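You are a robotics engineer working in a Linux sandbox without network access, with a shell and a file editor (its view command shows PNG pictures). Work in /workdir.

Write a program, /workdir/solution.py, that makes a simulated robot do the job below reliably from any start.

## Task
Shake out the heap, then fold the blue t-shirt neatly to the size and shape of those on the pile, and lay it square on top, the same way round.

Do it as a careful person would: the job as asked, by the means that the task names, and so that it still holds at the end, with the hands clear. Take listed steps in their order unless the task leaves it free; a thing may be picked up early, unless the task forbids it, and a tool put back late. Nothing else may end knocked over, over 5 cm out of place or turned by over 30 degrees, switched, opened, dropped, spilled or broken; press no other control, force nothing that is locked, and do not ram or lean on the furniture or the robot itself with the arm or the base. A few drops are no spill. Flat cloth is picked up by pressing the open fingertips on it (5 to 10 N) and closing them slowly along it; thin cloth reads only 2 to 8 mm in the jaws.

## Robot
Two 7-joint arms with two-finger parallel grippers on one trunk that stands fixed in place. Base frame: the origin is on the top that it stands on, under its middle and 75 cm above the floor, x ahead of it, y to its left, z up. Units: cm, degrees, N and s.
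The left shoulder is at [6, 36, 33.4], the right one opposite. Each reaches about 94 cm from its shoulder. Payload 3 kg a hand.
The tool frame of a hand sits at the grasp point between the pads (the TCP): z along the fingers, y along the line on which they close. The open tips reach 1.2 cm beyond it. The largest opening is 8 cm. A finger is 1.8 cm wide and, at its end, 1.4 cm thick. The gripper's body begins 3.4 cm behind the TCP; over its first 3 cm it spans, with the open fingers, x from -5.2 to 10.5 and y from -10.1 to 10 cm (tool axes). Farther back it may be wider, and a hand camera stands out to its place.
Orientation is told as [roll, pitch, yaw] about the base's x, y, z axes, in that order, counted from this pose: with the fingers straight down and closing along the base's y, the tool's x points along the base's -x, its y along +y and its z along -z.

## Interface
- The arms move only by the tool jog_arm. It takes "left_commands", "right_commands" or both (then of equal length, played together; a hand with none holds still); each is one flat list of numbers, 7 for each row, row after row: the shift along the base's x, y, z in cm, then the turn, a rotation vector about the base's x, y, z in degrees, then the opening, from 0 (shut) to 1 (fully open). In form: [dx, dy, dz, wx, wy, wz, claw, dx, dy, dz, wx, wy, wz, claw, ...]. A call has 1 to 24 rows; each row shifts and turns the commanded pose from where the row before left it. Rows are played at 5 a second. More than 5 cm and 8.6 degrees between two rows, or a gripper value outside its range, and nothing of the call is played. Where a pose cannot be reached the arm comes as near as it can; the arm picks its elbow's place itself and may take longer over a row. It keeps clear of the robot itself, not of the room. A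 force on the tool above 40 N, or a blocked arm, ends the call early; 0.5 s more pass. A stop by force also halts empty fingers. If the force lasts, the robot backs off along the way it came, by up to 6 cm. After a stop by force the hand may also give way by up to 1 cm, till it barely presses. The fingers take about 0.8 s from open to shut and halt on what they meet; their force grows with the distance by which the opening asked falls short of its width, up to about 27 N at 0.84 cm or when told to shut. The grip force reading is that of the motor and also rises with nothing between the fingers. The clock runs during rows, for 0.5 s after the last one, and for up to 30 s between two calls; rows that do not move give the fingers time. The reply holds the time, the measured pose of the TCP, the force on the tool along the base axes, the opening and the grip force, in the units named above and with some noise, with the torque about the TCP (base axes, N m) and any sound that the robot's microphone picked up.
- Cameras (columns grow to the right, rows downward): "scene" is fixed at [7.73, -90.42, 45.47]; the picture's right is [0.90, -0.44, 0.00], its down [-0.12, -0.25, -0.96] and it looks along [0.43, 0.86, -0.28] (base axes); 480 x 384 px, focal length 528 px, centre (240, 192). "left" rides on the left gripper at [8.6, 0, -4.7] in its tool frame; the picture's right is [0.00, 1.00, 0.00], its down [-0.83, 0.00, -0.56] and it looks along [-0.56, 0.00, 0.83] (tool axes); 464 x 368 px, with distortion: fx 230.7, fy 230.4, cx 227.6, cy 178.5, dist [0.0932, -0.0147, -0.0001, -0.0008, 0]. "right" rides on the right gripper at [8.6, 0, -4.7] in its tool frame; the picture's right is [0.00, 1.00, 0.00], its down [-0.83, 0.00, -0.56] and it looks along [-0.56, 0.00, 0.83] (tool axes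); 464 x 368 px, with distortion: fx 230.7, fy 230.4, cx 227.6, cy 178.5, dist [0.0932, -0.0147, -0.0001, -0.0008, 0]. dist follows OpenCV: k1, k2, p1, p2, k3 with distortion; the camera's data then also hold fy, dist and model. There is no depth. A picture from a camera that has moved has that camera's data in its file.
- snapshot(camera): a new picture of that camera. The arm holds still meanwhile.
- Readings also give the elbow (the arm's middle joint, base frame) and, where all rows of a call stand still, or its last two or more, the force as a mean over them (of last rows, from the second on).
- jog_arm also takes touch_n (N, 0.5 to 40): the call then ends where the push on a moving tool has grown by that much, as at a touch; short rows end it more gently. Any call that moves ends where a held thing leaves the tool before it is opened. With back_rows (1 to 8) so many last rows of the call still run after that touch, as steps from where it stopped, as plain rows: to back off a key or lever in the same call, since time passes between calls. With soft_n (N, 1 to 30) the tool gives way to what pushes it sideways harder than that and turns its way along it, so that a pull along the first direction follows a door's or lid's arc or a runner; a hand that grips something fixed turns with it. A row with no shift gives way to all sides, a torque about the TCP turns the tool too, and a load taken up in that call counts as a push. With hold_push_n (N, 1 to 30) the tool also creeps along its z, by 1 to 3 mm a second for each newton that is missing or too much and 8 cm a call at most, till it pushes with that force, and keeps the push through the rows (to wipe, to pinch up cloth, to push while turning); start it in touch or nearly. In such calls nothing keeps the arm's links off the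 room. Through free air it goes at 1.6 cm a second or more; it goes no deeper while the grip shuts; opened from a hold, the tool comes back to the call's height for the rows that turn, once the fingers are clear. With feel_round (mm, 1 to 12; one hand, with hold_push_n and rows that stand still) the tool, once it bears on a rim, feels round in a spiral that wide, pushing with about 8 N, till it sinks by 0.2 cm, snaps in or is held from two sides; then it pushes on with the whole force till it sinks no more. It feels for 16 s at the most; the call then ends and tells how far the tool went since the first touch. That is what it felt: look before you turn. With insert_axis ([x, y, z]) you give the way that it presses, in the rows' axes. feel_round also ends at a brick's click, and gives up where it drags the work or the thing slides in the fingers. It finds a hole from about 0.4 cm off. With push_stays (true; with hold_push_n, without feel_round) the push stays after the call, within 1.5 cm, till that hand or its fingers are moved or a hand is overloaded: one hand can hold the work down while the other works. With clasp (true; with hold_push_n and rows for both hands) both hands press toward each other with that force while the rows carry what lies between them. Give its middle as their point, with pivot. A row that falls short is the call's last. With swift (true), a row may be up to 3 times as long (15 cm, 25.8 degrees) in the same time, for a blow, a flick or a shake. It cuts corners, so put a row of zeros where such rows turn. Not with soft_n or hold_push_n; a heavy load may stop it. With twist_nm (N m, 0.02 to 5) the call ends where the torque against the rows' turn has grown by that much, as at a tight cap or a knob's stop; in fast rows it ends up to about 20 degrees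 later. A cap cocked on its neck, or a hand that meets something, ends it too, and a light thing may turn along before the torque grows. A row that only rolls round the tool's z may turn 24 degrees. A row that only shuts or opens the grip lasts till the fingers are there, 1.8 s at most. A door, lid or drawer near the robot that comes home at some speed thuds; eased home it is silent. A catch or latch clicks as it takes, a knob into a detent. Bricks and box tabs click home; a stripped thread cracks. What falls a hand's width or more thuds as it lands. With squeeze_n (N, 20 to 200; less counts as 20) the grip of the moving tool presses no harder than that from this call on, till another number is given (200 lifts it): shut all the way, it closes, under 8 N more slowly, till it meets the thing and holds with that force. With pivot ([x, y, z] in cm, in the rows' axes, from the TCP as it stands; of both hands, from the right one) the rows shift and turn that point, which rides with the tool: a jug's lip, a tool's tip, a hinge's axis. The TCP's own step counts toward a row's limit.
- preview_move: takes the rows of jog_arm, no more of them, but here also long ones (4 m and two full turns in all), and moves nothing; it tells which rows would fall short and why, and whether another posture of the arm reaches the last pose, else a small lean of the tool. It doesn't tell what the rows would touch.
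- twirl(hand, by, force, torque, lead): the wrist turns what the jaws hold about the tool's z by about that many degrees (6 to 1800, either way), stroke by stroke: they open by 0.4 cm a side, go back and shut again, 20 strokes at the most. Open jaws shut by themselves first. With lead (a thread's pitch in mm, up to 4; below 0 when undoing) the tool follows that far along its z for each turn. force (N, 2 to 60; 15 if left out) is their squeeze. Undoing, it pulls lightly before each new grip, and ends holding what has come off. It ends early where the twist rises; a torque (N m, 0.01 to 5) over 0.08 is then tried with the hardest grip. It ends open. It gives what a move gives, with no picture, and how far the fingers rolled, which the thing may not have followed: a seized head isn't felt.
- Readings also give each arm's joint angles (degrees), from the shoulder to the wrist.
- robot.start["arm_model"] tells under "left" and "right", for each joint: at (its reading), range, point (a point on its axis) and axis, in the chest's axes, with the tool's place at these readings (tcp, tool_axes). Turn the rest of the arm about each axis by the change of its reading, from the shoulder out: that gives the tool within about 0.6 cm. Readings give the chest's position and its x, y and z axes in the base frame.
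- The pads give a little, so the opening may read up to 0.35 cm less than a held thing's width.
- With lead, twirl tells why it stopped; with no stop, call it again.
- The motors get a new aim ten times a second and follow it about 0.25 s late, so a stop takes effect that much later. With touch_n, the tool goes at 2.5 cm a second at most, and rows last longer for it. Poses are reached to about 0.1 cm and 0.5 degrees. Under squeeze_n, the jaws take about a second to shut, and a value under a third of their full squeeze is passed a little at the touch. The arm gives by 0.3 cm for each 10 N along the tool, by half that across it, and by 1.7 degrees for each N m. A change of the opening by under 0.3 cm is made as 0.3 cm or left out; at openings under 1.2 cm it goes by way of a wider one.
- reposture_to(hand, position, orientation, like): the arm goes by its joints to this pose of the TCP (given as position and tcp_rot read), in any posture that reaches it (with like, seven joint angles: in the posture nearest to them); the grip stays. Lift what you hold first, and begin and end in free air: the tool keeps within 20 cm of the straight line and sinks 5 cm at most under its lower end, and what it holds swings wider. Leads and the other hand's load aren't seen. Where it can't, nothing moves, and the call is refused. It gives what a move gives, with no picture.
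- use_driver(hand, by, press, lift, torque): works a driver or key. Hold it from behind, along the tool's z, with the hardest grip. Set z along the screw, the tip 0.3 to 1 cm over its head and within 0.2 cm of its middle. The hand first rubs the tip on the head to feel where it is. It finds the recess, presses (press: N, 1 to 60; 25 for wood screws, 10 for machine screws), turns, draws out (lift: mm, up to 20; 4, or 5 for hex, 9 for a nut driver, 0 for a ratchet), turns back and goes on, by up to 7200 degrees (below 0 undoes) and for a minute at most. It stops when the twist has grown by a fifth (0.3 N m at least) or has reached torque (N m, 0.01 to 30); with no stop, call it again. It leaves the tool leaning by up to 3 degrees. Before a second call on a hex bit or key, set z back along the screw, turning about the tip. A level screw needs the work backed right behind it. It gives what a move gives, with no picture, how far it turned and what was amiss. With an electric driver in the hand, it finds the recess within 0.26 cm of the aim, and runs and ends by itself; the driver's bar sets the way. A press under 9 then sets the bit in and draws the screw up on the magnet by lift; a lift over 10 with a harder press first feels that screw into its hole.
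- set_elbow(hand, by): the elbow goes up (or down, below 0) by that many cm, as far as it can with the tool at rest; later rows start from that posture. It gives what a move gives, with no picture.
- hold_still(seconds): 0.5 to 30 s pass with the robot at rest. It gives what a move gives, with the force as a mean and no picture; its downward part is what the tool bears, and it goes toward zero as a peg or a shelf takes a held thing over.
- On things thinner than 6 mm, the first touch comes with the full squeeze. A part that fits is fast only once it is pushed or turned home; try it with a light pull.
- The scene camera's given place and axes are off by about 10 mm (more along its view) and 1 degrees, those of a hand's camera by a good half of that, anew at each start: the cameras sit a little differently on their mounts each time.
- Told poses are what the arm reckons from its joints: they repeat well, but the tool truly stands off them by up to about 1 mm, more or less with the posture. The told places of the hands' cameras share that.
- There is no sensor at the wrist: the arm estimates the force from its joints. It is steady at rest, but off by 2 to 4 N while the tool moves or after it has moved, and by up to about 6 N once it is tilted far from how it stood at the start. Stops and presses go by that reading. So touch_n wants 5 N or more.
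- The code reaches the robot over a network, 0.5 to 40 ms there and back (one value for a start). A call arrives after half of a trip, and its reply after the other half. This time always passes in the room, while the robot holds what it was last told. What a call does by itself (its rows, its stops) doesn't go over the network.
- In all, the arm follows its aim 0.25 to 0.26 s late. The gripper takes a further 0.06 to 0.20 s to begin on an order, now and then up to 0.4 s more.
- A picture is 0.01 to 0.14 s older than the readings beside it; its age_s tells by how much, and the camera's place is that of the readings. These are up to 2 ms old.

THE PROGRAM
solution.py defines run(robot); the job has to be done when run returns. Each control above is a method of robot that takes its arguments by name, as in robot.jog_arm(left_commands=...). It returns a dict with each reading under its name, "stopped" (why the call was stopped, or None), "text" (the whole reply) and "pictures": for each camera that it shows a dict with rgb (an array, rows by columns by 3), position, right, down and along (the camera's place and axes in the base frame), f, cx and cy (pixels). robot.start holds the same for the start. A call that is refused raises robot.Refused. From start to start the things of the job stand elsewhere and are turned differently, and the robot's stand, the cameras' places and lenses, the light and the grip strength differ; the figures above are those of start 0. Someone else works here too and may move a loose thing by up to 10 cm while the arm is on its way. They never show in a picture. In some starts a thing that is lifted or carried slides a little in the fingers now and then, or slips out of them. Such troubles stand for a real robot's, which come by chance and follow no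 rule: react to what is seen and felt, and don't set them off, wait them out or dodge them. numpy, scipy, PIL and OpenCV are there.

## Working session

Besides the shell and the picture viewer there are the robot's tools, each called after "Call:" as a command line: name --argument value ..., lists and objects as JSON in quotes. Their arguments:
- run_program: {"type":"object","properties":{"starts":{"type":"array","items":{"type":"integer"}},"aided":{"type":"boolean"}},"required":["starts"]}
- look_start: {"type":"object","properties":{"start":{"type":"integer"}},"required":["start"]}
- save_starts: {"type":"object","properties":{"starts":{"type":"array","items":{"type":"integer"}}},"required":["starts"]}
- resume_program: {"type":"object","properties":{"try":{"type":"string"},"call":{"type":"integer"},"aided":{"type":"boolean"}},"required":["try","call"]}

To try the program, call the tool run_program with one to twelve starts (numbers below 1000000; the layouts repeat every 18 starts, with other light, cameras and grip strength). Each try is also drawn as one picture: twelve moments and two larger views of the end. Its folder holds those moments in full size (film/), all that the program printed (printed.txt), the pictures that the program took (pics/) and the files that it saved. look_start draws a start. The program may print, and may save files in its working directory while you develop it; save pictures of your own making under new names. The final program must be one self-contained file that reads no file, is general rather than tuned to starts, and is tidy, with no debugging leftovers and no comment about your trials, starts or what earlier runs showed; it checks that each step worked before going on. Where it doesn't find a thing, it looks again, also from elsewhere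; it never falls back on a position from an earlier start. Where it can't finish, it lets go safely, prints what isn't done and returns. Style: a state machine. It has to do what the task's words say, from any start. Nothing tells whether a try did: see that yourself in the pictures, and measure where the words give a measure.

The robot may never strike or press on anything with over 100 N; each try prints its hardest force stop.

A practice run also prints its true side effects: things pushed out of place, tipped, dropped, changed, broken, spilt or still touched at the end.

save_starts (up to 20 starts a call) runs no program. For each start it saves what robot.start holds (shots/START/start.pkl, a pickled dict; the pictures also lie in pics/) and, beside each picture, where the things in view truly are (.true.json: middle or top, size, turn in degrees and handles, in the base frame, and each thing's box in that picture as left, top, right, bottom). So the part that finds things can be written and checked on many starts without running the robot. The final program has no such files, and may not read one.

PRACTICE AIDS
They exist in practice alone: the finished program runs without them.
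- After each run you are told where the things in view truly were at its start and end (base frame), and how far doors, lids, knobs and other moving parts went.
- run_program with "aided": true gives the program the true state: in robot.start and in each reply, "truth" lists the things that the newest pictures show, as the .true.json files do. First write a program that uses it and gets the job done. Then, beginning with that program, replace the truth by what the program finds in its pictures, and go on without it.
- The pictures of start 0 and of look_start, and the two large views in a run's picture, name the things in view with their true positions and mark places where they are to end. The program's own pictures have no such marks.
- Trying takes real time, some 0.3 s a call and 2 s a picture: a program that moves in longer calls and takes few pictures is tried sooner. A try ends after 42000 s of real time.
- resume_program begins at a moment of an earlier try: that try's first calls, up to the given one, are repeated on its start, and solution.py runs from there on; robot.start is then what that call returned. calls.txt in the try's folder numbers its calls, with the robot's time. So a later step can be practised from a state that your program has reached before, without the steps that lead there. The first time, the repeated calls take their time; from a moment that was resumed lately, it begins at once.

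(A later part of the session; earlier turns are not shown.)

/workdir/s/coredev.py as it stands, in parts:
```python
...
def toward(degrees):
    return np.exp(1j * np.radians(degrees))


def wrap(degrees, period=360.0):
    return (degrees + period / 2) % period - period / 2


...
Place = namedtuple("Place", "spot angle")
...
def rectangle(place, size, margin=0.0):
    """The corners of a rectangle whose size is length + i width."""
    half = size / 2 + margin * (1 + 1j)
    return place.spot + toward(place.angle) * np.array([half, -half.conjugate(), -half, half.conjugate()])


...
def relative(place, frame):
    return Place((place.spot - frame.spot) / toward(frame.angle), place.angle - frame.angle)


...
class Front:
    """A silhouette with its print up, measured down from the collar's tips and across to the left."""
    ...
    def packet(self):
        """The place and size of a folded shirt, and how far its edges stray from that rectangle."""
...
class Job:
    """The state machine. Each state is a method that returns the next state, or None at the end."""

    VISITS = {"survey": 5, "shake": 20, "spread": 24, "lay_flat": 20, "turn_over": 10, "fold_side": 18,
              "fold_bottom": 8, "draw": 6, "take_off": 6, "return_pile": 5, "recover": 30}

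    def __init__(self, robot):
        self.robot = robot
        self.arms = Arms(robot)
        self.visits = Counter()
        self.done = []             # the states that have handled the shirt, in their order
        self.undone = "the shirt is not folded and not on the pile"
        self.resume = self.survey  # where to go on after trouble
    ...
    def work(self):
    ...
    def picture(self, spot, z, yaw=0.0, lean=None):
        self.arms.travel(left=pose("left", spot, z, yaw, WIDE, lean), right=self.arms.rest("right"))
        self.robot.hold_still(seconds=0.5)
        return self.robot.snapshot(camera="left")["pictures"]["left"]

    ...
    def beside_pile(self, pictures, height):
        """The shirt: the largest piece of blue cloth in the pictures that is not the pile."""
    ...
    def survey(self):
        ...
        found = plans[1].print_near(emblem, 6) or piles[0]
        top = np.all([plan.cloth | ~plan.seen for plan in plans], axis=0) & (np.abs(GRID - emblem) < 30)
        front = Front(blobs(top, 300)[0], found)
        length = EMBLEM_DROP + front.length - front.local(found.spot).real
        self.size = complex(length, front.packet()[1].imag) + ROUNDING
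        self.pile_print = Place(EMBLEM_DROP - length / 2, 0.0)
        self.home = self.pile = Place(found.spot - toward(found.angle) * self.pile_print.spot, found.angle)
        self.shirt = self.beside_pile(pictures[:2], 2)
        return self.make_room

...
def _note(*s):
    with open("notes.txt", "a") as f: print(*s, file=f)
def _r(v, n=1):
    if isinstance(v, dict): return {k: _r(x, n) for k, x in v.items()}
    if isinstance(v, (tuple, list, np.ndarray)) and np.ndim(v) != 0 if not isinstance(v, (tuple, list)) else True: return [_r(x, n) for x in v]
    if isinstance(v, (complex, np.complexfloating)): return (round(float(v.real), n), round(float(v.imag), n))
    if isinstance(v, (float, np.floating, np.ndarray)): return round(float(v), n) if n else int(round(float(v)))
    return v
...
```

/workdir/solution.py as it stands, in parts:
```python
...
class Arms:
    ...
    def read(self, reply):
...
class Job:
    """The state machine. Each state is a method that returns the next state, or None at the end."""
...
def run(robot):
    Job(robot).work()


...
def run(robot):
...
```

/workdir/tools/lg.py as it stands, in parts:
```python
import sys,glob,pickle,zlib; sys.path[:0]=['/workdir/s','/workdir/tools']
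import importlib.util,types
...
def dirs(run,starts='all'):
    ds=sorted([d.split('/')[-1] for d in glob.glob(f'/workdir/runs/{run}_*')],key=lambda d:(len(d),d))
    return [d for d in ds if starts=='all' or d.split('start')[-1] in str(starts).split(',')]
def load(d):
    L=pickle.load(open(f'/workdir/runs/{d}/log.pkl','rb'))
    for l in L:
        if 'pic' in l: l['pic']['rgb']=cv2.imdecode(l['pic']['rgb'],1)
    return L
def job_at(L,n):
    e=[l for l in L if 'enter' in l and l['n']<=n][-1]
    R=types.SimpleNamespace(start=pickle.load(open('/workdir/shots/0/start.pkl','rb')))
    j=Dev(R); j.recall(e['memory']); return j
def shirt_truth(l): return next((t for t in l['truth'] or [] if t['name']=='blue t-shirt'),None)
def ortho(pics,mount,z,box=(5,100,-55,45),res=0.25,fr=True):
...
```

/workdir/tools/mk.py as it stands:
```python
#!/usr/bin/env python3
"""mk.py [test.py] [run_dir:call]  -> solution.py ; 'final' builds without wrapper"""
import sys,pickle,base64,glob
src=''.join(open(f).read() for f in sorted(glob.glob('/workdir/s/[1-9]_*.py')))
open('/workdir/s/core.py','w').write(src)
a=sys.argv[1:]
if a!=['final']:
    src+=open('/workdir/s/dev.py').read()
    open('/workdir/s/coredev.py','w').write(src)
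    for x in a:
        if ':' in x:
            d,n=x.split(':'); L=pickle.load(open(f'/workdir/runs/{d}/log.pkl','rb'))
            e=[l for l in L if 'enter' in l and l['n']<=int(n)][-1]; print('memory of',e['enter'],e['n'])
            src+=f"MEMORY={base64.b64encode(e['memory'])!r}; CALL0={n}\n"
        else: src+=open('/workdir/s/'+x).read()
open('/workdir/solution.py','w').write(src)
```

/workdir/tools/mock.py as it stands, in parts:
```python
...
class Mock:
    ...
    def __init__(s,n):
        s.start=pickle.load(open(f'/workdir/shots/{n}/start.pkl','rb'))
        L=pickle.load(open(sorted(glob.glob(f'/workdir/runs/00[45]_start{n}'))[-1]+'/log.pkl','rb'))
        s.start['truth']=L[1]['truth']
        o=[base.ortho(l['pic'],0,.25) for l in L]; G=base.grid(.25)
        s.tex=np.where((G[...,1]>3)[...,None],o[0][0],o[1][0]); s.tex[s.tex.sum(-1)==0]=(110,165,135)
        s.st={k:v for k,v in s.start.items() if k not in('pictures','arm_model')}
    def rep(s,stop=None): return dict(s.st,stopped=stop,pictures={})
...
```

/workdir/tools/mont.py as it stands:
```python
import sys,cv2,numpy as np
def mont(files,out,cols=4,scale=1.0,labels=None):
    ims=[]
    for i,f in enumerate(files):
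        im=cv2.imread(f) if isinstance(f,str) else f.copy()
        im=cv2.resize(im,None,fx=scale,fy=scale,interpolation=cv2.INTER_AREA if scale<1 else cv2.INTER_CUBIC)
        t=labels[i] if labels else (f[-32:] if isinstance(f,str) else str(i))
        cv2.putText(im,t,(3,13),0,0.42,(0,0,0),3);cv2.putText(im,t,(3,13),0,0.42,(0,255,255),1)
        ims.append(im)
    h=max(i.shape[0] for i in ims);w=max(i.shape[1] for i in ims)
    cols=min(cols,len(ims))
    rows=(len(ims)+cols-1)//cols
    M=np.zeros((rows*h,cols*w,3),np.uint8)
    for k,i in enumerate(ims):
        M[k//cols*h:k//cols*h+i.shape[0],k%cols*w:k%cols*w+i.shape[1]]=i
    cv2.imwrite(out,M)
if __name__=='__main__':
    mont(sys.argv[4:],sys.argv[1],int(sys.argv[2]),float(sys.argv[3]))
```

```bash
cd /workdir; cat > s/t2.py <<'E'
def main(job):
    fl=Front.flaw
    def flaw(s,w):
        v=fl(s,w); _note("FLAW",_r(v,2),_r(s.packet())); return v/1.7
    Front.flaw=flaw
    vt=job.view_top
    def view_top():
        job.picture(job.pile.spot-toward(job.pile.angle)*(20-14j),22,job.pile.angle-35)
        return vt()
    job.view_top=view_top
    job.stop=lambda j,n:j.robot.t>300 and n in("shake","spread","turn_over") or j.robot.t>640 or j.visits["recover"]>=6
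    job.work()
E
cat > tools/dry.py <<'P'
"""runs every motion state on a kinematic stand-in, to catch exceptions"""
import sys; sys.path.insert(0,'/workdir/tools')
from lg import *
import mock
class M(mock.Mock):
    def __init__(s): s.start=pickle.load(open('/workdir/shots/0/start.pkl','rb')); s.st={k:v for k,v in s.start.items() if k not in('pictures','arm_model')}; s.P=[]
    def snapshot(s,camera):
        p=s.P.pop(0) if len(s.P)>1 else s.P[0]; return dict(s.rep(),pictures={camera:p})
L=load(sys.argv[1])
E=[(l['enter'],l['n']) for l in L if 'enter' in l]+[('take_off',l['n']) for l in L if l.get('enter')=='draw']
for name,n in E:
    j=job_at(L,n); m=M(); j.robot=j.arms.robot=m
    before=[l['pic'] for l in L if 'pic' in l and l['n']<=n][-2:]
    if name not in('survey','make_room','inspect','return_pile') and len(before)==2: j.shirt=j.beside_pile(before,.6); j.front=j.shirt and j.shirt.print and Front(j.shirt.mask,j.shirt.print)
    m.P=[l['pic'] for l in L if 'pic' in l and l['n']>n] or before
    try: r=getattr(j,name)(); print(name,'>',r and r.__name__,end='; ')
    except (GiveUp,Trouble) as e: print(name,repr(e))
P
cd /tmp && python3 /workdir/tools/dry.py 029_start97; cd /workdir; python3 tools/mk.py t2.py
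```

```text
survey > make_room; make_room > assess; assess > shake; shake > assess; assess > shake; shake > assess; assess > spread; spread > assess; assess > spread; spread > assess; assess > lay_flat; lay_flat > assess; assess > fold_side; fold_side > assess; assess > fold_side; fold_side > assess; assess > fold_bottom; fold_bottom > assess; assess > fetch_pile; fetch_pile > draw; draw > inspect; inspect > take_off; return_pile GiveUp('the pile is not to be seen')
take_off > make_room; 
```

Call:
run_program --starts '[109,111,112,120,123,125]' --aided true

```text
start 109: the program ran to its end; ended at 0 s after 0 calls; force stops 0; side effects: none; picture: runs/030_start109/film.png
truly, at the start (base frame, cm): blue t-shirt middle [49.2, -16.3, 3.6], its own corners (two of the hem, then the upper outer ends) [[58.2, -13.4, -0.4], [48.6, -18.4, -0.7], [54.1, -2.2, 0.3], [57.3, -20.6, -0.7]], the middle of its top edge [37.8, -15.7, -0.3], 12% lying open
truly, at the end (base frame, cm): blue t-shirt middle [49.2, -16.3, 3.6], its own corners (two of the hem, then the upper outer ends) [[58.2, -13.4, -0.4], [48.6, -18.4, -0.7], [54.1, -2.2, 0.3], [57.3, -20.6, -0.7]], the middle of its top edge [37.8, -15.7, -0.3], 12% lying open
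EXCEPTION ~~~~~~~^^
  File "solution.py", line 1336, in memory
    return zlib.compress(pickle.dumps(m))
                         ~~~~~~~~~~~~^^^
AttributeError: Can't get local object 'main.<locals>.view_top'

t=0

start 111: the program ran to its end; ended at 0 s after 0 calls; force stops 0; side effects: none; picture: runs/030_start111/film.png
truly, at the start (base frame, cm): blue t-shirt middle [53.1, -15.0, 3.9], its own corners (two of the hem, then the upper outer ends) [[62.0, -11.9, -0.1], [52.5, -17.1, -0.4], [57.7, -0.8, 0.6], [61.3, -19.1, -0.4]], the middle of its top edge [41.7, -14.6, 0.0], 12% lying open
truly, at the end (base frame, cm): blue t-shirt middle [53.1, -15.0, 3.9], its own corners (two of the hem, then the upper outer ends) [[62.0, -11.9, -0.1], [52.5, -17.1, -0.4], [57.7, -0.8, 0.6], [61.3, -19.1, -0.4]], the middle of its top edge [41.7, -14.6, 0.0], 12% lying open
EXCEPTION ~~~~~~~^^
  File "solution.py", line 1336, in memory
    return zlib.compress(pickle.dumps(m))
                         ~~~~~~~~~~~~^^^
AttributeError: Can't get local object 'main.<locals>.view_top'

t=0

start 112: the program ran to its end; ended at 0 s after 0 calls; force stops 0; side effects: none; picture: runs/030_start112/film.png
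truly, at the start (base frame, cm): blue t-shirt middle [50.7, -16.8, 4.9], its own corners (two of the hem, then the upper outer ends) [[59.6, -19.4, -0.3], [56.8, -18.0, -0.3], [58.7, -10.6, 2.1], [57.8, -11.5, -0.3]], the middle of its top edge [47.7, -16.3, 8.3], 10% lying open
truly, at the end (base frame, cm): blue t-shirt middle [50.7, -16.8, 4.9], its own corners (two of the hem, then the upper outer ends) [[59.6, -19.4, -0.3], [56.8, -18.0, -0.3], [58.7, -10.6, 2.1], [57.8, -11.5, -0.3]], the middle of its top edge [47.7, -16.3, 8.3], 10% lying open
EXCEPTION ~~~~~~~^^
  File "solution.py", line 1336, in memory
    return zlib.compress(pickle.dumps(m))
                         ~~~~~~~~~~~~^^^
AttributeError: Can't get local object 'main.<locals>.view_top'

t=0

start 120: the program ran to its end; ended at 0 s after 0 calls; force stops 0; side effects: none; picture: runs/030_start120/film.png
truly, at the start (base frame, cm): blue t-shirt middle [41.3, -27.6, 3.6], its own corners (two of the hem, then the upper outer ends) [[31.9, -27.3, -0.3], [42.6, -25.9, -0.6], [31.8, -39.2, 0.4], [35.2, -20.8, -0.7]], the middle of its top edge [51.8, -32.1, -0.3], 12% lying open
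truly, at the end (base frame, cm): blue t-shirt middle [41.3, -27.6, 3.6], its own corners (two of the hem, then the upper outer ends) [[31.9, -27.3, -0.3], [42.6, -25.9, -0.6], [31.8, -39.2, 0.4], [35.2, -20.8, -0.7]], the middle of its top edge [51.8, -32.1, -0.3], 12% lying open
EXCEPTION ~~~~~~~^^
  File "solution.py", line 1336, in memory
    return zlib.compress(pickle.dumps(m))
                         ~~~~~~~~~~~~^^^
AttributeError: Can't get local object 'main.<locals>.view_top'

t=0

start 123: the program ran to its end; ended at 0 s after 0 calls; force stops 0; side effects: none; picture: runs/030_start123/film.png
truly, at the start (base frame, cm): blue t-shirt middle [43.8, -24.6, 3.7], its own corners (two of the hem, then the upper outer ends) [[34.3, -25.0, -0.2], [45.0, -22.7, -0.5], [35.2, -36.8, 0.5], [37.1, -18.3, -0.6]], the middle of its top edge [54.6, -28.3, -0.2], 12% lying open
truly, at the end (base frame, cm): blue t-shirt middle [43.8, -24.6, 3.7], its own corners (two of the hem, then the upper outer ends) [[34.3, -25.0, -0.2], [45.0, -22.7, -0.5], [35.2, -36.8, 0.5], [37.1, -18.3, -0.6]], the middle of its top edge [54.6, -28.3, -0.2], 12% lying open
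EXCEPTION ~~~~~~~^^
  File "solution.py", line 1336, in memory
    return zlib.compress(pickle.dumps(m))
                         ~~~~~~~~~~~~^^^
AttributeError: Can't get local object 'main.<locals>.view_top'

t=0

start 125: the program ran to its end; ended at 0 s after 0 calls; force stops 0; side effects: none; picture: runs/030_start125/film.png
truly, at the start (base frame, cm): blue t-shirt middle [51.0, -20.7, 4.6], its own corners (two of the hem, then the upper outer ends) [[43.5, -15.4, -0.6], [45.7, -17.6, -0.6], [41.5, -24.1, 1.8], [42.7, -23.5, -0.7]], the middle of its top edge [53.8, -22.1, 7.9], 10% lying open
truly, at the end (base frame, cm): blue t-shirt middle [51.0, -20.7, 4.6], its own corners (two of the hem, then the upper outer ends) [[43.5, -15.4, -0.6], [45.7, -17.6, -0.6], [41.5, -24.1, 1.8], [42.7, -23.5, -0.7]], the middle of its top edge [53.8, -22.1, 7.9], 10% lying open
EXCEPTION ~~~~~~~^^
  File "solution.py", line 1336, in memory
    return zlib.compress(pickle.dumps(m))
                         ~~~~~~~~~~~~^^^
AttributeError: Can't get local object 'main.<locals>.view_top'

t=0
```

```bash
cd /workdir; python3 - <<'P'
s=open('s/t2.py').read()
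s=s.replace("vt=job.view_top","vt=Job.view_top").replace("def view_top():","def view_top(job):").replace("vt()","vt(job)").replace("job.view_top=view_top","Job.view_top=view_top")
open('s/t2.py','w').write(s)
P
python3 tools/mk.py t2.py; cat > tools/smoke.py <<'P'
"""runs solution.py whole on the stand-in with the pictures of an earlier try"""
import sys; sys.path.insert(0,'/workdir/tools')
from lg import load,pickle
import mock
class M(mock.Mock):
    def __init__(s): s.start=pickle.load(open('/workdir/shots/0/start.pkl','rb')); s.st={k:v for k,v in s.start.items() if k not in('pictures','arm_model')}; s.P=[]
    def snapshot(s,camera):
        p=s.P.pop(0) if len(s.P)>1 else s.P[0]; return dict(s.rep(),pictures={camera:p})
m=M(); m.P=[l['pic'] for l in load(sys.argv[1]) if 'pic' in l]
sys.path.insert(0,'/workdir'); import solution; solution.run(m)
P
cd /tmp && python3 /workdir/tools/smoke.py 029_start97
```

```text
Not done: the shirt is not folded and not on the pile (the shirt is not to be seen).
t=214 loosen shake spread spread lay_flat fold_side fold_side fold_bottom draw
```

Call:
run_program --starts '[109,111,112,120,123,125]' --aided true

```text
start 109: the program ran to its end; ended at 438 s after 265 calls; force stops 0; side effects: none; picture: runs/031_start109/film.png
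truly, at the start (base frame, cm): blue t-shirt middle [49.2, -16.3, 3.6], its own corners (two of the hem, then the upper outer ends) [[58.2, -13.4, -0.4], [48.6, -18.4, -0.7], [54.1, -2.2, 0.3], [57.3, -20.6, -0.7]], the middle of its top edge [37.8, -15.7, -0.3], 12% lying open
truly, at the end (base frame, cm): blue t-shirt middle [57.6, 67.5, 4.4], its own corners (two of the hem, then the upper outer ends) [[45.8, 64.1, 4.4], [45.2, 71.2, 4.5], [49.7, 70.8, 3.6], [49.8, 64.8, 3.6]], the middle of its top edge [39.8, 64.9, 3.3], 28% lying open
t=438 loosen shake spread spread lay_flat spread lay_flat fold_side fold_side fold_bottom draw

start 111: the program ran to its end; ended at 390 s after 247 calls; force stops 0; side effects: none; picture: runs/031_start111/film.png
truly, at the start (base frame, cm): blue t-shirt middle [53.1, -15.0, 3.9], its own corners (two of the hem, then the upper outer ends) [[62.0, -11.9, -0.1], [52.5, -17.1, -0.4], [57.7, -0.8, 0.6], [61.3, -19.1, -0.4]], the middle of its top edge [41.7, -14.6, 0.0], 12% lying open
truly, at the end (base frame, cm): blue t-shirt middle [55.5, 53.8, 4.7], its own corners (two of the hem, then the upper outer ends) [[40.8, 50.2, 4.2], [41.4, 58.1, 4.2], [45.1, 62.7, 4.8], [49.0, 44.1, 4.7]], the middle of its top edge [38.8, 49.8, 3.6], 28% lying open; folded blue t-shirt middle [54.1, 53.2, 2.4], turned 100.0 degrees; folded blue t-shirt middle [53.4, 53.9, 0.4], turned 99.0 degrees
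t=390 loosen shake spread spread lay_flat fold_side fold_side fold_bottom draw

start 112: the program ran to its end; ended at 441 s after 263 calls; force stops 0; side effects: none; picture: runs/031_start112/film.png
truly, at the start (base frame, cm): blue t-shirt middle [50.7, -16.8, 4.9], its own corners (two of the hem, then the upper outer ends) [[59.6, -19.4, -0.3], [56.8, -18.0, -0.3], [58.7, -10.6, 2.1], [57.8, -11.5, -0.3]], the middle of its top edge [47.7, -16.3, 8.3], 10% lying open
truly, at the end (base frame, cm): blue t-shirt middle [59.2, 54.6, 4.9], its own corners (two of the hem, then the upper outer ends) [[49.1, 44.7, 4.5], [47.4, 54.4, 3.9], [49.9, 58.0, 4.6], [52.7, 48.5, 4.0]], the middle of its top edge [42.6, 47.4, 3.7], 30% lying open; folded blue t-shirt middle [58.0, 53.8, 2.5], turned 110.0 degrees
t=441 loosen shake spread spread lay_flat spread lay_flat fold_side fold_side fold_bottom draw

start 120: the program ran to its end; ended at 327 s after 185 calls; force stops 1, the hardest at 51 N; side effects: shirts was pushed out of place; picture: runs/031_start120/film.png
truly, at the start (base frame, cm): blue t-shirt middle [41.3, -27.6, 3.6], its own corners (two of the hem, then the upper outer ends) [[31.9, -27.3, -0.3], [42.6, -25.9, -0.6], [31.8, -39.2, 0.4], [35.2, -20.8, -0.7]], the middle of its top edge [51.8, -32.1, -0.3], 12% lying open
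truly, at the end (base frame, cm): blue t-shirt middle [51.8, 3.3, 0.3], its own corners (two of the hem, then the upper outer ends) [[73.7, -20.3, -0.6], [34.0, -15.7, -0.6], [21.8, 19.3, -0.5], [82.0, 0.7, -0.4]], the middle of its top edge [46.1, 5.0, 0.8], 45% lying open
t=326 loosen shake spread spread spread shake spread turn_over trouble

start 123: the program ran to its end; ended at 429 s after 260 calls; force stops 0; side effects: none; picture: runs/031_start123/film.png
truly, at the start (base frame, cm): blue t-shirt middle [43.8, -24.6, 3.7], its own corners (two of the hem, then the upper outer ends) [[34.3, -25.0, -0.2], [45.0, -22.7, -0.5], [35.2, -36.8, 0.5], [37.1, -18.3, -0.6]], the middle of its top edge [54.6, -28.3, -0.2], 12% lying open
truly, at the end (base frame, cm): blue t-shirt middle [77.0, 40.7, 4.6], its own corners (two of the hem, then the upper outer ends) [[62.3, 37.1, 4.1], [67.2, 49.7, 4.3], [69.1, 43.9, 4.4], [66.7, 36.2, 4.2]], the middle of its top edge [58.0, 43.2, 3.4], 30% lying open
t=429 loosen shake spread spread lay_flat spread lay_flat fold_side fold_side fold_bottom draw

start 125: the program ran to its end; ended at 453 s after 273 calls; force stops 1, the hardest at 40 N; side effects: none; picture: runs/031_start125/film.png
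truly, at the start (base frame, cm): blue t-shirt middle [51.0, -20.7, 4.6], its own corners (two of the hem, then the upper outer ends) [[43.5, -15.4, -0.6], [45.7, -17.6, -0.6], [41.5, -24.1, 1.8], [42.7, -23.5, -0.7]], the middle of its top edge [53.8, -22.1, 7.9], 10% lying open
truly, at the end (base frame, cm): blue t-shirt middle [82.4, 49.7, 4.4], its own corners (two of the hem, then the upper outer ends) [[68.8, 47.7, 4.1], [70.8, 57.3, 4.4], [73.7, 53.7, 4.3], [75.7, 47.2, 3.6]], the middle of its top edge [65.0, 54.0, 3.3], 28% lying open
t=453 loosen shake spread turn_over lay_flat spread lay_flat fold_side fold_side fold_bottom draw trouble
```

```bash
cd /workdir; cat > tools/ends.py <<'P'
"""ends.py run [starts]: close pictures after the draw and at the end, with true measures"""
import sys; sys.path.insert(0,'/workdir/tools')
from lg import *
ims=[];labs=[]
for d in dirs(sys.argv[1],sys.argv[2] if len(sys.argv)>2 else 'all'):
    L=load(d); s=d.split('start')[1]
    A=[l for l in L if 'pic' in l and l['state']=='inspect'][-3:]; B=[l for l in L if 'pic' in l and l['state'] in('return_pile','confirm')][-3:]
    if not A: continue
    row=(A+B[:2]+A*3)[:5]
    ims+=[l['pic']['rgb'][:270,60:400,::-1] for l in row]; labs+=[f"{s}#{l['n']}" for l in row]
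    print(d,[l.strip() for l in open(f'/workdir/runs/{d}/notes.txt') if l.startswith('FLAW')])
    for l in (A[0],B[0] if B else A[0]):
        t=shirt_truth(l); sl=[x for x in l['truth'] or [] if x['name'].startswith('folded')]; j=job_at(L,l['n'])
        if not t: continue
        F=Place(complex(*sl[0]['centre'][:2]),j.pile.angle+wrap(sl[0]['yaw']-90-j.pile.angle,180)) if sl else j.pile
        if not sl and l is not A[0]: continue
        loc=lambda p:rr(relative(Place(complex(*p[:2]),0),F).spot)
        print('  ',l['n'],'pile',rr(j.pile) if l is A[0] else rr(j.home),'slabs',[(x['centre'],x['yaw']) for x in sl],'corners',sorted(map(loc,t['corners'])),'neck',loc(t['neck']),'top %.1f'%(t['top_z']-j.arms.table_z))
mont(ims,'/workdir/view/a.png',5,1,labs)
P
python3 tools/ends.py 031
```

```text
031_start109 ['FLAW 0.78 [[(34.6, -1.0), 0.9], (35.8, 28.2), 0.9]', 'FLAW 0.89 [[(74.3, -0.6), -0.1], (36.7, 28.6), 1.1]', 'FLAW 0.95 [[(56.2, 66.8), 6.2], (36.4, 28.8), 1.1]']
   208 pile [(73.2, -1.1), 1.3] slabs [([73.9, -1.1, 2.1], 91.0), ([73.6, -0.8, 0.1], 88.0)] corners [(-15.4, 14.1), (-14.6, -14.0), (16.6, -12.9), (17.3, 13.7)] neck (-16.2, 0.8) top 7.6
   258 pile [(53.5, 65.9), 5.1] slabs [([56.0, 66.2, 2.1], 98.0), ([55.3, 67.2, 0.1], 96.0)] corners [(-15.3, 14.2), (-14.9, -13.9), (16.6, -12.9), (17.5, 13.7)] neck (-16.2, 1.0) top 7.6
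031_start111 ['FLAW 0.97 [[(33.4, -0.6), 3.8], (36.1, 28.0), 1.5]', 'FLAW 1.05 [[(73.1, 1.5), 1.0], (34.9, 28.7), 1.3]', 'FLAW 1.09 [[(54.6, 53.7), 7.4], (34.9, 28.6), 1.1]']
   179 pile [(71.8, 1.1), 3.1] slabs [([72.7, 1.1, 2.4], 94.0), ([72.3, 1.5, 0.4], 91.0)] corners [(-14.3, 13.1), (-13.7, -14.6), (16.4, -14.3), (16.9, 12.7)] neck (-15.6, -0.5) top 7.7
   240 pile [(52.0, 53.0), 12.3] slabs [([54.1, 53.2, 2.4], 100.0), ([53.4, 53.9, 0.4], 99.0)] corners [(-14.5, 13.0), (-13.5, -14.6), (16.7, -14.0), (16.8, 13.0)] neck (-15.7, -0.7) top 7.5
031_start112 ['FLAW 0.81 [[(34.2, -0.5), 0.8], (36.4, 28.5), 1.0]', 'FLAW 0.86 [[(74.9, 0.2), -1.2], (36.4, 28.9), 0.8]', 'FLAW 0.82 [[(57.9, 54.4), 20.9], (36.4, 29.0), 0.8]']
   216 pile [(73.6, -0.2), 0.3] slabs [([74.9, -0.4, 2.5], 88.0), ([73.4, 0.3, 0.5], 88.0)] corners [(-16.0, 15.3), (-14.8, -13.9), (17.3, 14.3), (17.8, -12.9)] neck (-16.7, -0.7) top 8.1
   256 pile [(56.5, 53.7), 24.6] slabs [([58.0, 53.8, 2.5], 110.0), ([56.7, 53.5, 0.5], 109.0)] corners [(-16.0, 15.2), (-14.8, -14.0), (17.8, -13.0), (18.0, 13.7)] neck (-16.7, -0.7) top 8.1
031_start123 ['FLAW 1.06 [[(33.4, 1.6), -0.2], (37.0, 28.8), 1.4]', 'FLAW 0.89 [[(74.9, 1.6), -2.3], (37.6, 28.9), 1.3]', 'FLAW 0.82 [[(75.7, 41.2), -7.0], (37.6, 29.0), 1.2]']
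   214 pile [(73.6, 1.2), -0.6] slabs [([73.8, 1.0, 2.3], 89.0), ([73.4, 1.2, 0.2], 87.0)] corners [(-15.0, -13.4), (-14.0, 15.6), (17.7, -13.6), (18.8, 13.6)] neck (-16.6, 0.9) top 7.8
   253 pile [(73.4, 41.1), -5.6] slabs [([74.4, 40.7, 2.3], 84.0), ([73.9, 41.5, 0.2], 83.0)] corners [(-14.9, -13.5), (-14.1, 15.5), (17.8, -13.5), (18.8, 13.7)] neck (-16.6, 0.8) top 7.8
031_start125 ['FLAW 1.09 [[(34.5, 0.8), 1.2], (35.5, 28.9), 1.6]', 'FLAW 1.04 [[(74.8, 0.3), 2.9], (36.7, 29.3), 0.9]', 'FLAW 0.65 [[(81.1, 49.9), -11.9], (36.7, 28.3), 0.9]']
   234 pile [(74.1, 0.8), 1.5] slabs [([74.5, 0.9, 2.2], 91.0), ([74.0, 0.8, 0.1], 89.0)] corners [(-15.4, 12.5), (-13.9, -16.0), (16.7, 13.3), (17.7, -13.9)] neck (-16.4, -0.4) top 7.8
   266 pile [(79.4, 50.7), -13.7] slabs [([81.0, 50.0, 2.2], 77.0), ([80.6, 51.0, 0.1], 75.0)] corners [(-15.5, 12.9), (-14.3, -14.6), (16.8, 13.4), (17.8, -13.1)] neck (-16.5, 0.3) top 7.9
```

View /workdir/view/a.png

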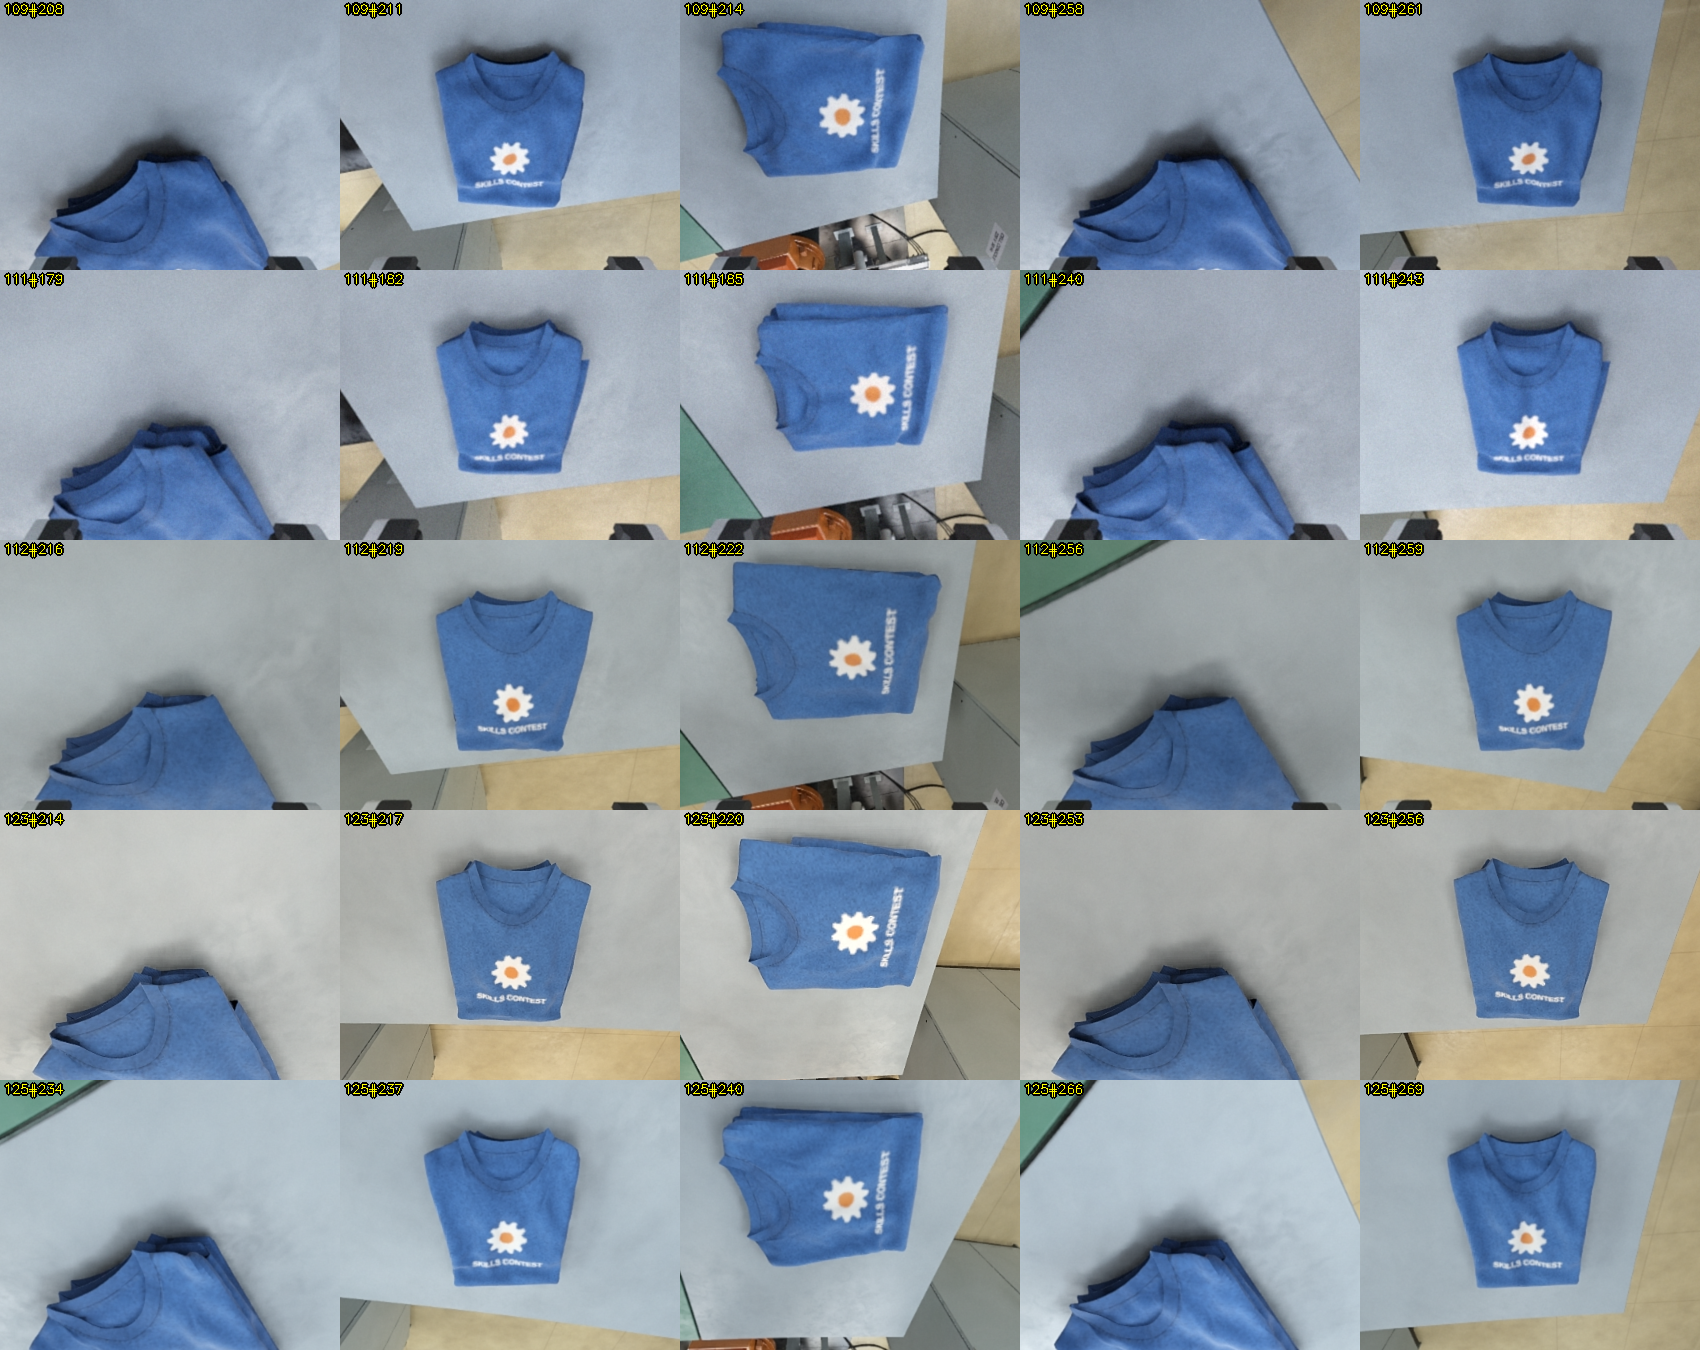

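```bash
cd /workdir; cat > tools/folds.py <<'P'
"""folds.py run [starts]: strip, packet and the shirt on the pile, from above"""
import sys; sys.path.insert(0,'/workdir/tools')
from lg import *
rows=[[],[],[]];labs=[[],[],[]]; res=float(sys.argv[3]) if len(sys.argv)>3 else .15
def draw(L,P,box,h,k,s):
    j=job_at(L,P[-1]['n']); im,px=ortho([p['pic'] for p in P],j.camera.mount,j.arms.table_z+h,box,res)
    f=im.astype(np.float32); g=cv2.GaussianBlur(f,(0,0),3/res); im=np.clip(f+1.5*(cv2.GaussianBlur(f,(0,0),.2/res)-g).mean(2,keepdims=True).clip(-15,15),0,255).astype(np.uint8)
    t=shirt_truth(P[0])
    if t:
        for c,col in zip(t['own_corners']+[t['neck']]+t['corners'],[(0,255,255)]*2+[(255,0,255)]*2+[(255,255,255)]+[(0,255,0)]*4): cv2.circle(im,px(complex(*c[:2])),2,col,-1)
    if k==2: cv2.polylines(im,[np.array([px(c) for c in rectangle(j.pile,37.2+28.6j)])],True,(0,0,255),1)
    rows[k].append(im); labs[k].append(f"{s}#{P[-1]['n']}"+(' top %.1f'%(t['top_z']-j.arms.table_z-3.9*(k==2)) if t else ''))
for d in dirs(sys.argv[1],sys.argv[2] if len(sys.argv)>2 else 'all'):
    L=load(d); s=d.split('start')[1]; pics=[l for l in L if 'pic' in l]
    for e in L:
        if e.get('enter')=='fold_bottom':
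            draw(L,[p for p in pics if p['n']<=e['n']][-2:],(10,88,-21,21),.6,0,s)
            P=[p for p in pics if p['n']>e['n']][:2]
            if P: draw(L,P,(10,58,-21,21),1.5,1,s)
        if e.get('enter')=='inspect':
            P=[p for p in pics if p['n']>e['n'] and p['pic']['position'][2]>40][:1]
            if P: draw(L,P,(50,98,-21,21),5.2,2,s)
out=[]
for r,l in zip(rows,labs):
    if r: mont(r,'/tmp/r.png',int(1700/(42/res)),1,l); out.append(cv2.imread('/tmp/r.png'))
w=max(o.shape[1] for o in out); cv2.imwrite('/workdir/view/a.png',np.vstack([np.pad(o,((0,0),(0,w-o.shape[1]),(0,0))) for o in out]))
P
python3 tools/seq.py 031 all 0.5 1 8; cp view/a.png view/b.png; python3 tools/folds.py 031; grep -E "TROUBLE|STOP|SHORT" runs/031_*/notes.txt | grep -v "T dt" | sed 's/ q=\[[^]]*\]//g' | cut -c1-300
```

```text
runs/031_start120/notes.txt:  #53 jog n=14S dt=3.7 t=64 re=167 r[43.8,-6.5,81.8][8,-20,16] F=[-1,-2,-1] o=0.48 SHORT  reach, approached as far as the arm can: row 10 (row 10: the arm is stretched; short by 1.4 cm and 2.0 degrees) right joints allow a turn about the tool's z of: [90.0, -230.0] chest 
runs/031_start120/notes.txt:  #139 jog n=9H dt=8.4 t=250 re=93 l[23.6,12.9,0.8][2,10,-40] F=[-4,2,11] o=0.61 r[78.8,-32.9,0.5][0,0,141] F=[0,0,0] o=0.36 STOP stopped in row 9 (left hand): the force on the tool passed its limit at 51 N (the readings are from after the 
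runs/031_start120/notes.txt:  #165 jog n=22S dt=7.5 t=296 re=69 l[78.6,16.2,14.8][0,0,-180] F=[-1,0,-1] o=0.44 r[21.5,15.8,12.4][0,0,-25] F=[-2,-1,1] o=0.41 SHORT oached as far as the arm can: row 21 (row 21: the arm would meet the other arm; short by 2.2 cm and 0.0 degrees) right_position: [21.48, 
runs/031_start120/notes.txt:  #177 jog n=11S dt=1.3 t=319 re=12 l[34.0,1.3,17.9][0,0,-27] F=[-1,1,0] o=0.00 r[71.3,-17.8,17.8][0,0,153] F=[-1,-1,-2] o=0.58 STOP stopped in row 3 (left hand): the held thing left the tool; the commanded pose is now the measured one
runs/031_start120/notes.txt:TROUBLE lay_flat stopped in row 3 (left hand): the held thing left the tool; the commanded pose is now the measured one
runs/031_start125/notes.txt:  #83 jog n=22S dt=6.9 t=145 re=214 l[78.5,16.1,15.8][0,0,-180] F=[0,1,-1] o=0.45 r[21.5,15.9,12.6][0,0,0] F=[-2,-1,3] o=0.35 SHORT oached as far as the arm can: row 21 (row 21: the arm would meet the other arm; short by 3.3 cm and 0.0 degrees) right_position: [21.52, 15.
runs/031_start125/notes.txt:  #243 jog n=8 dt=2.0 t=418 re=21 r[74.1,1.5,1.1][0,-22,89] F=[-2,-2,0] o=7.97 STOP stopped in row 8 (right hand): the force on the tool passed its limit at 40 N (the readings are from after the
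runs/031_start125/notes.txt:TROUBLE return_pile stopped in row 8 (right hand): the force on the tool passed its limit at 40 N (the readings are from after the stop); the commanded pose is now the me
```

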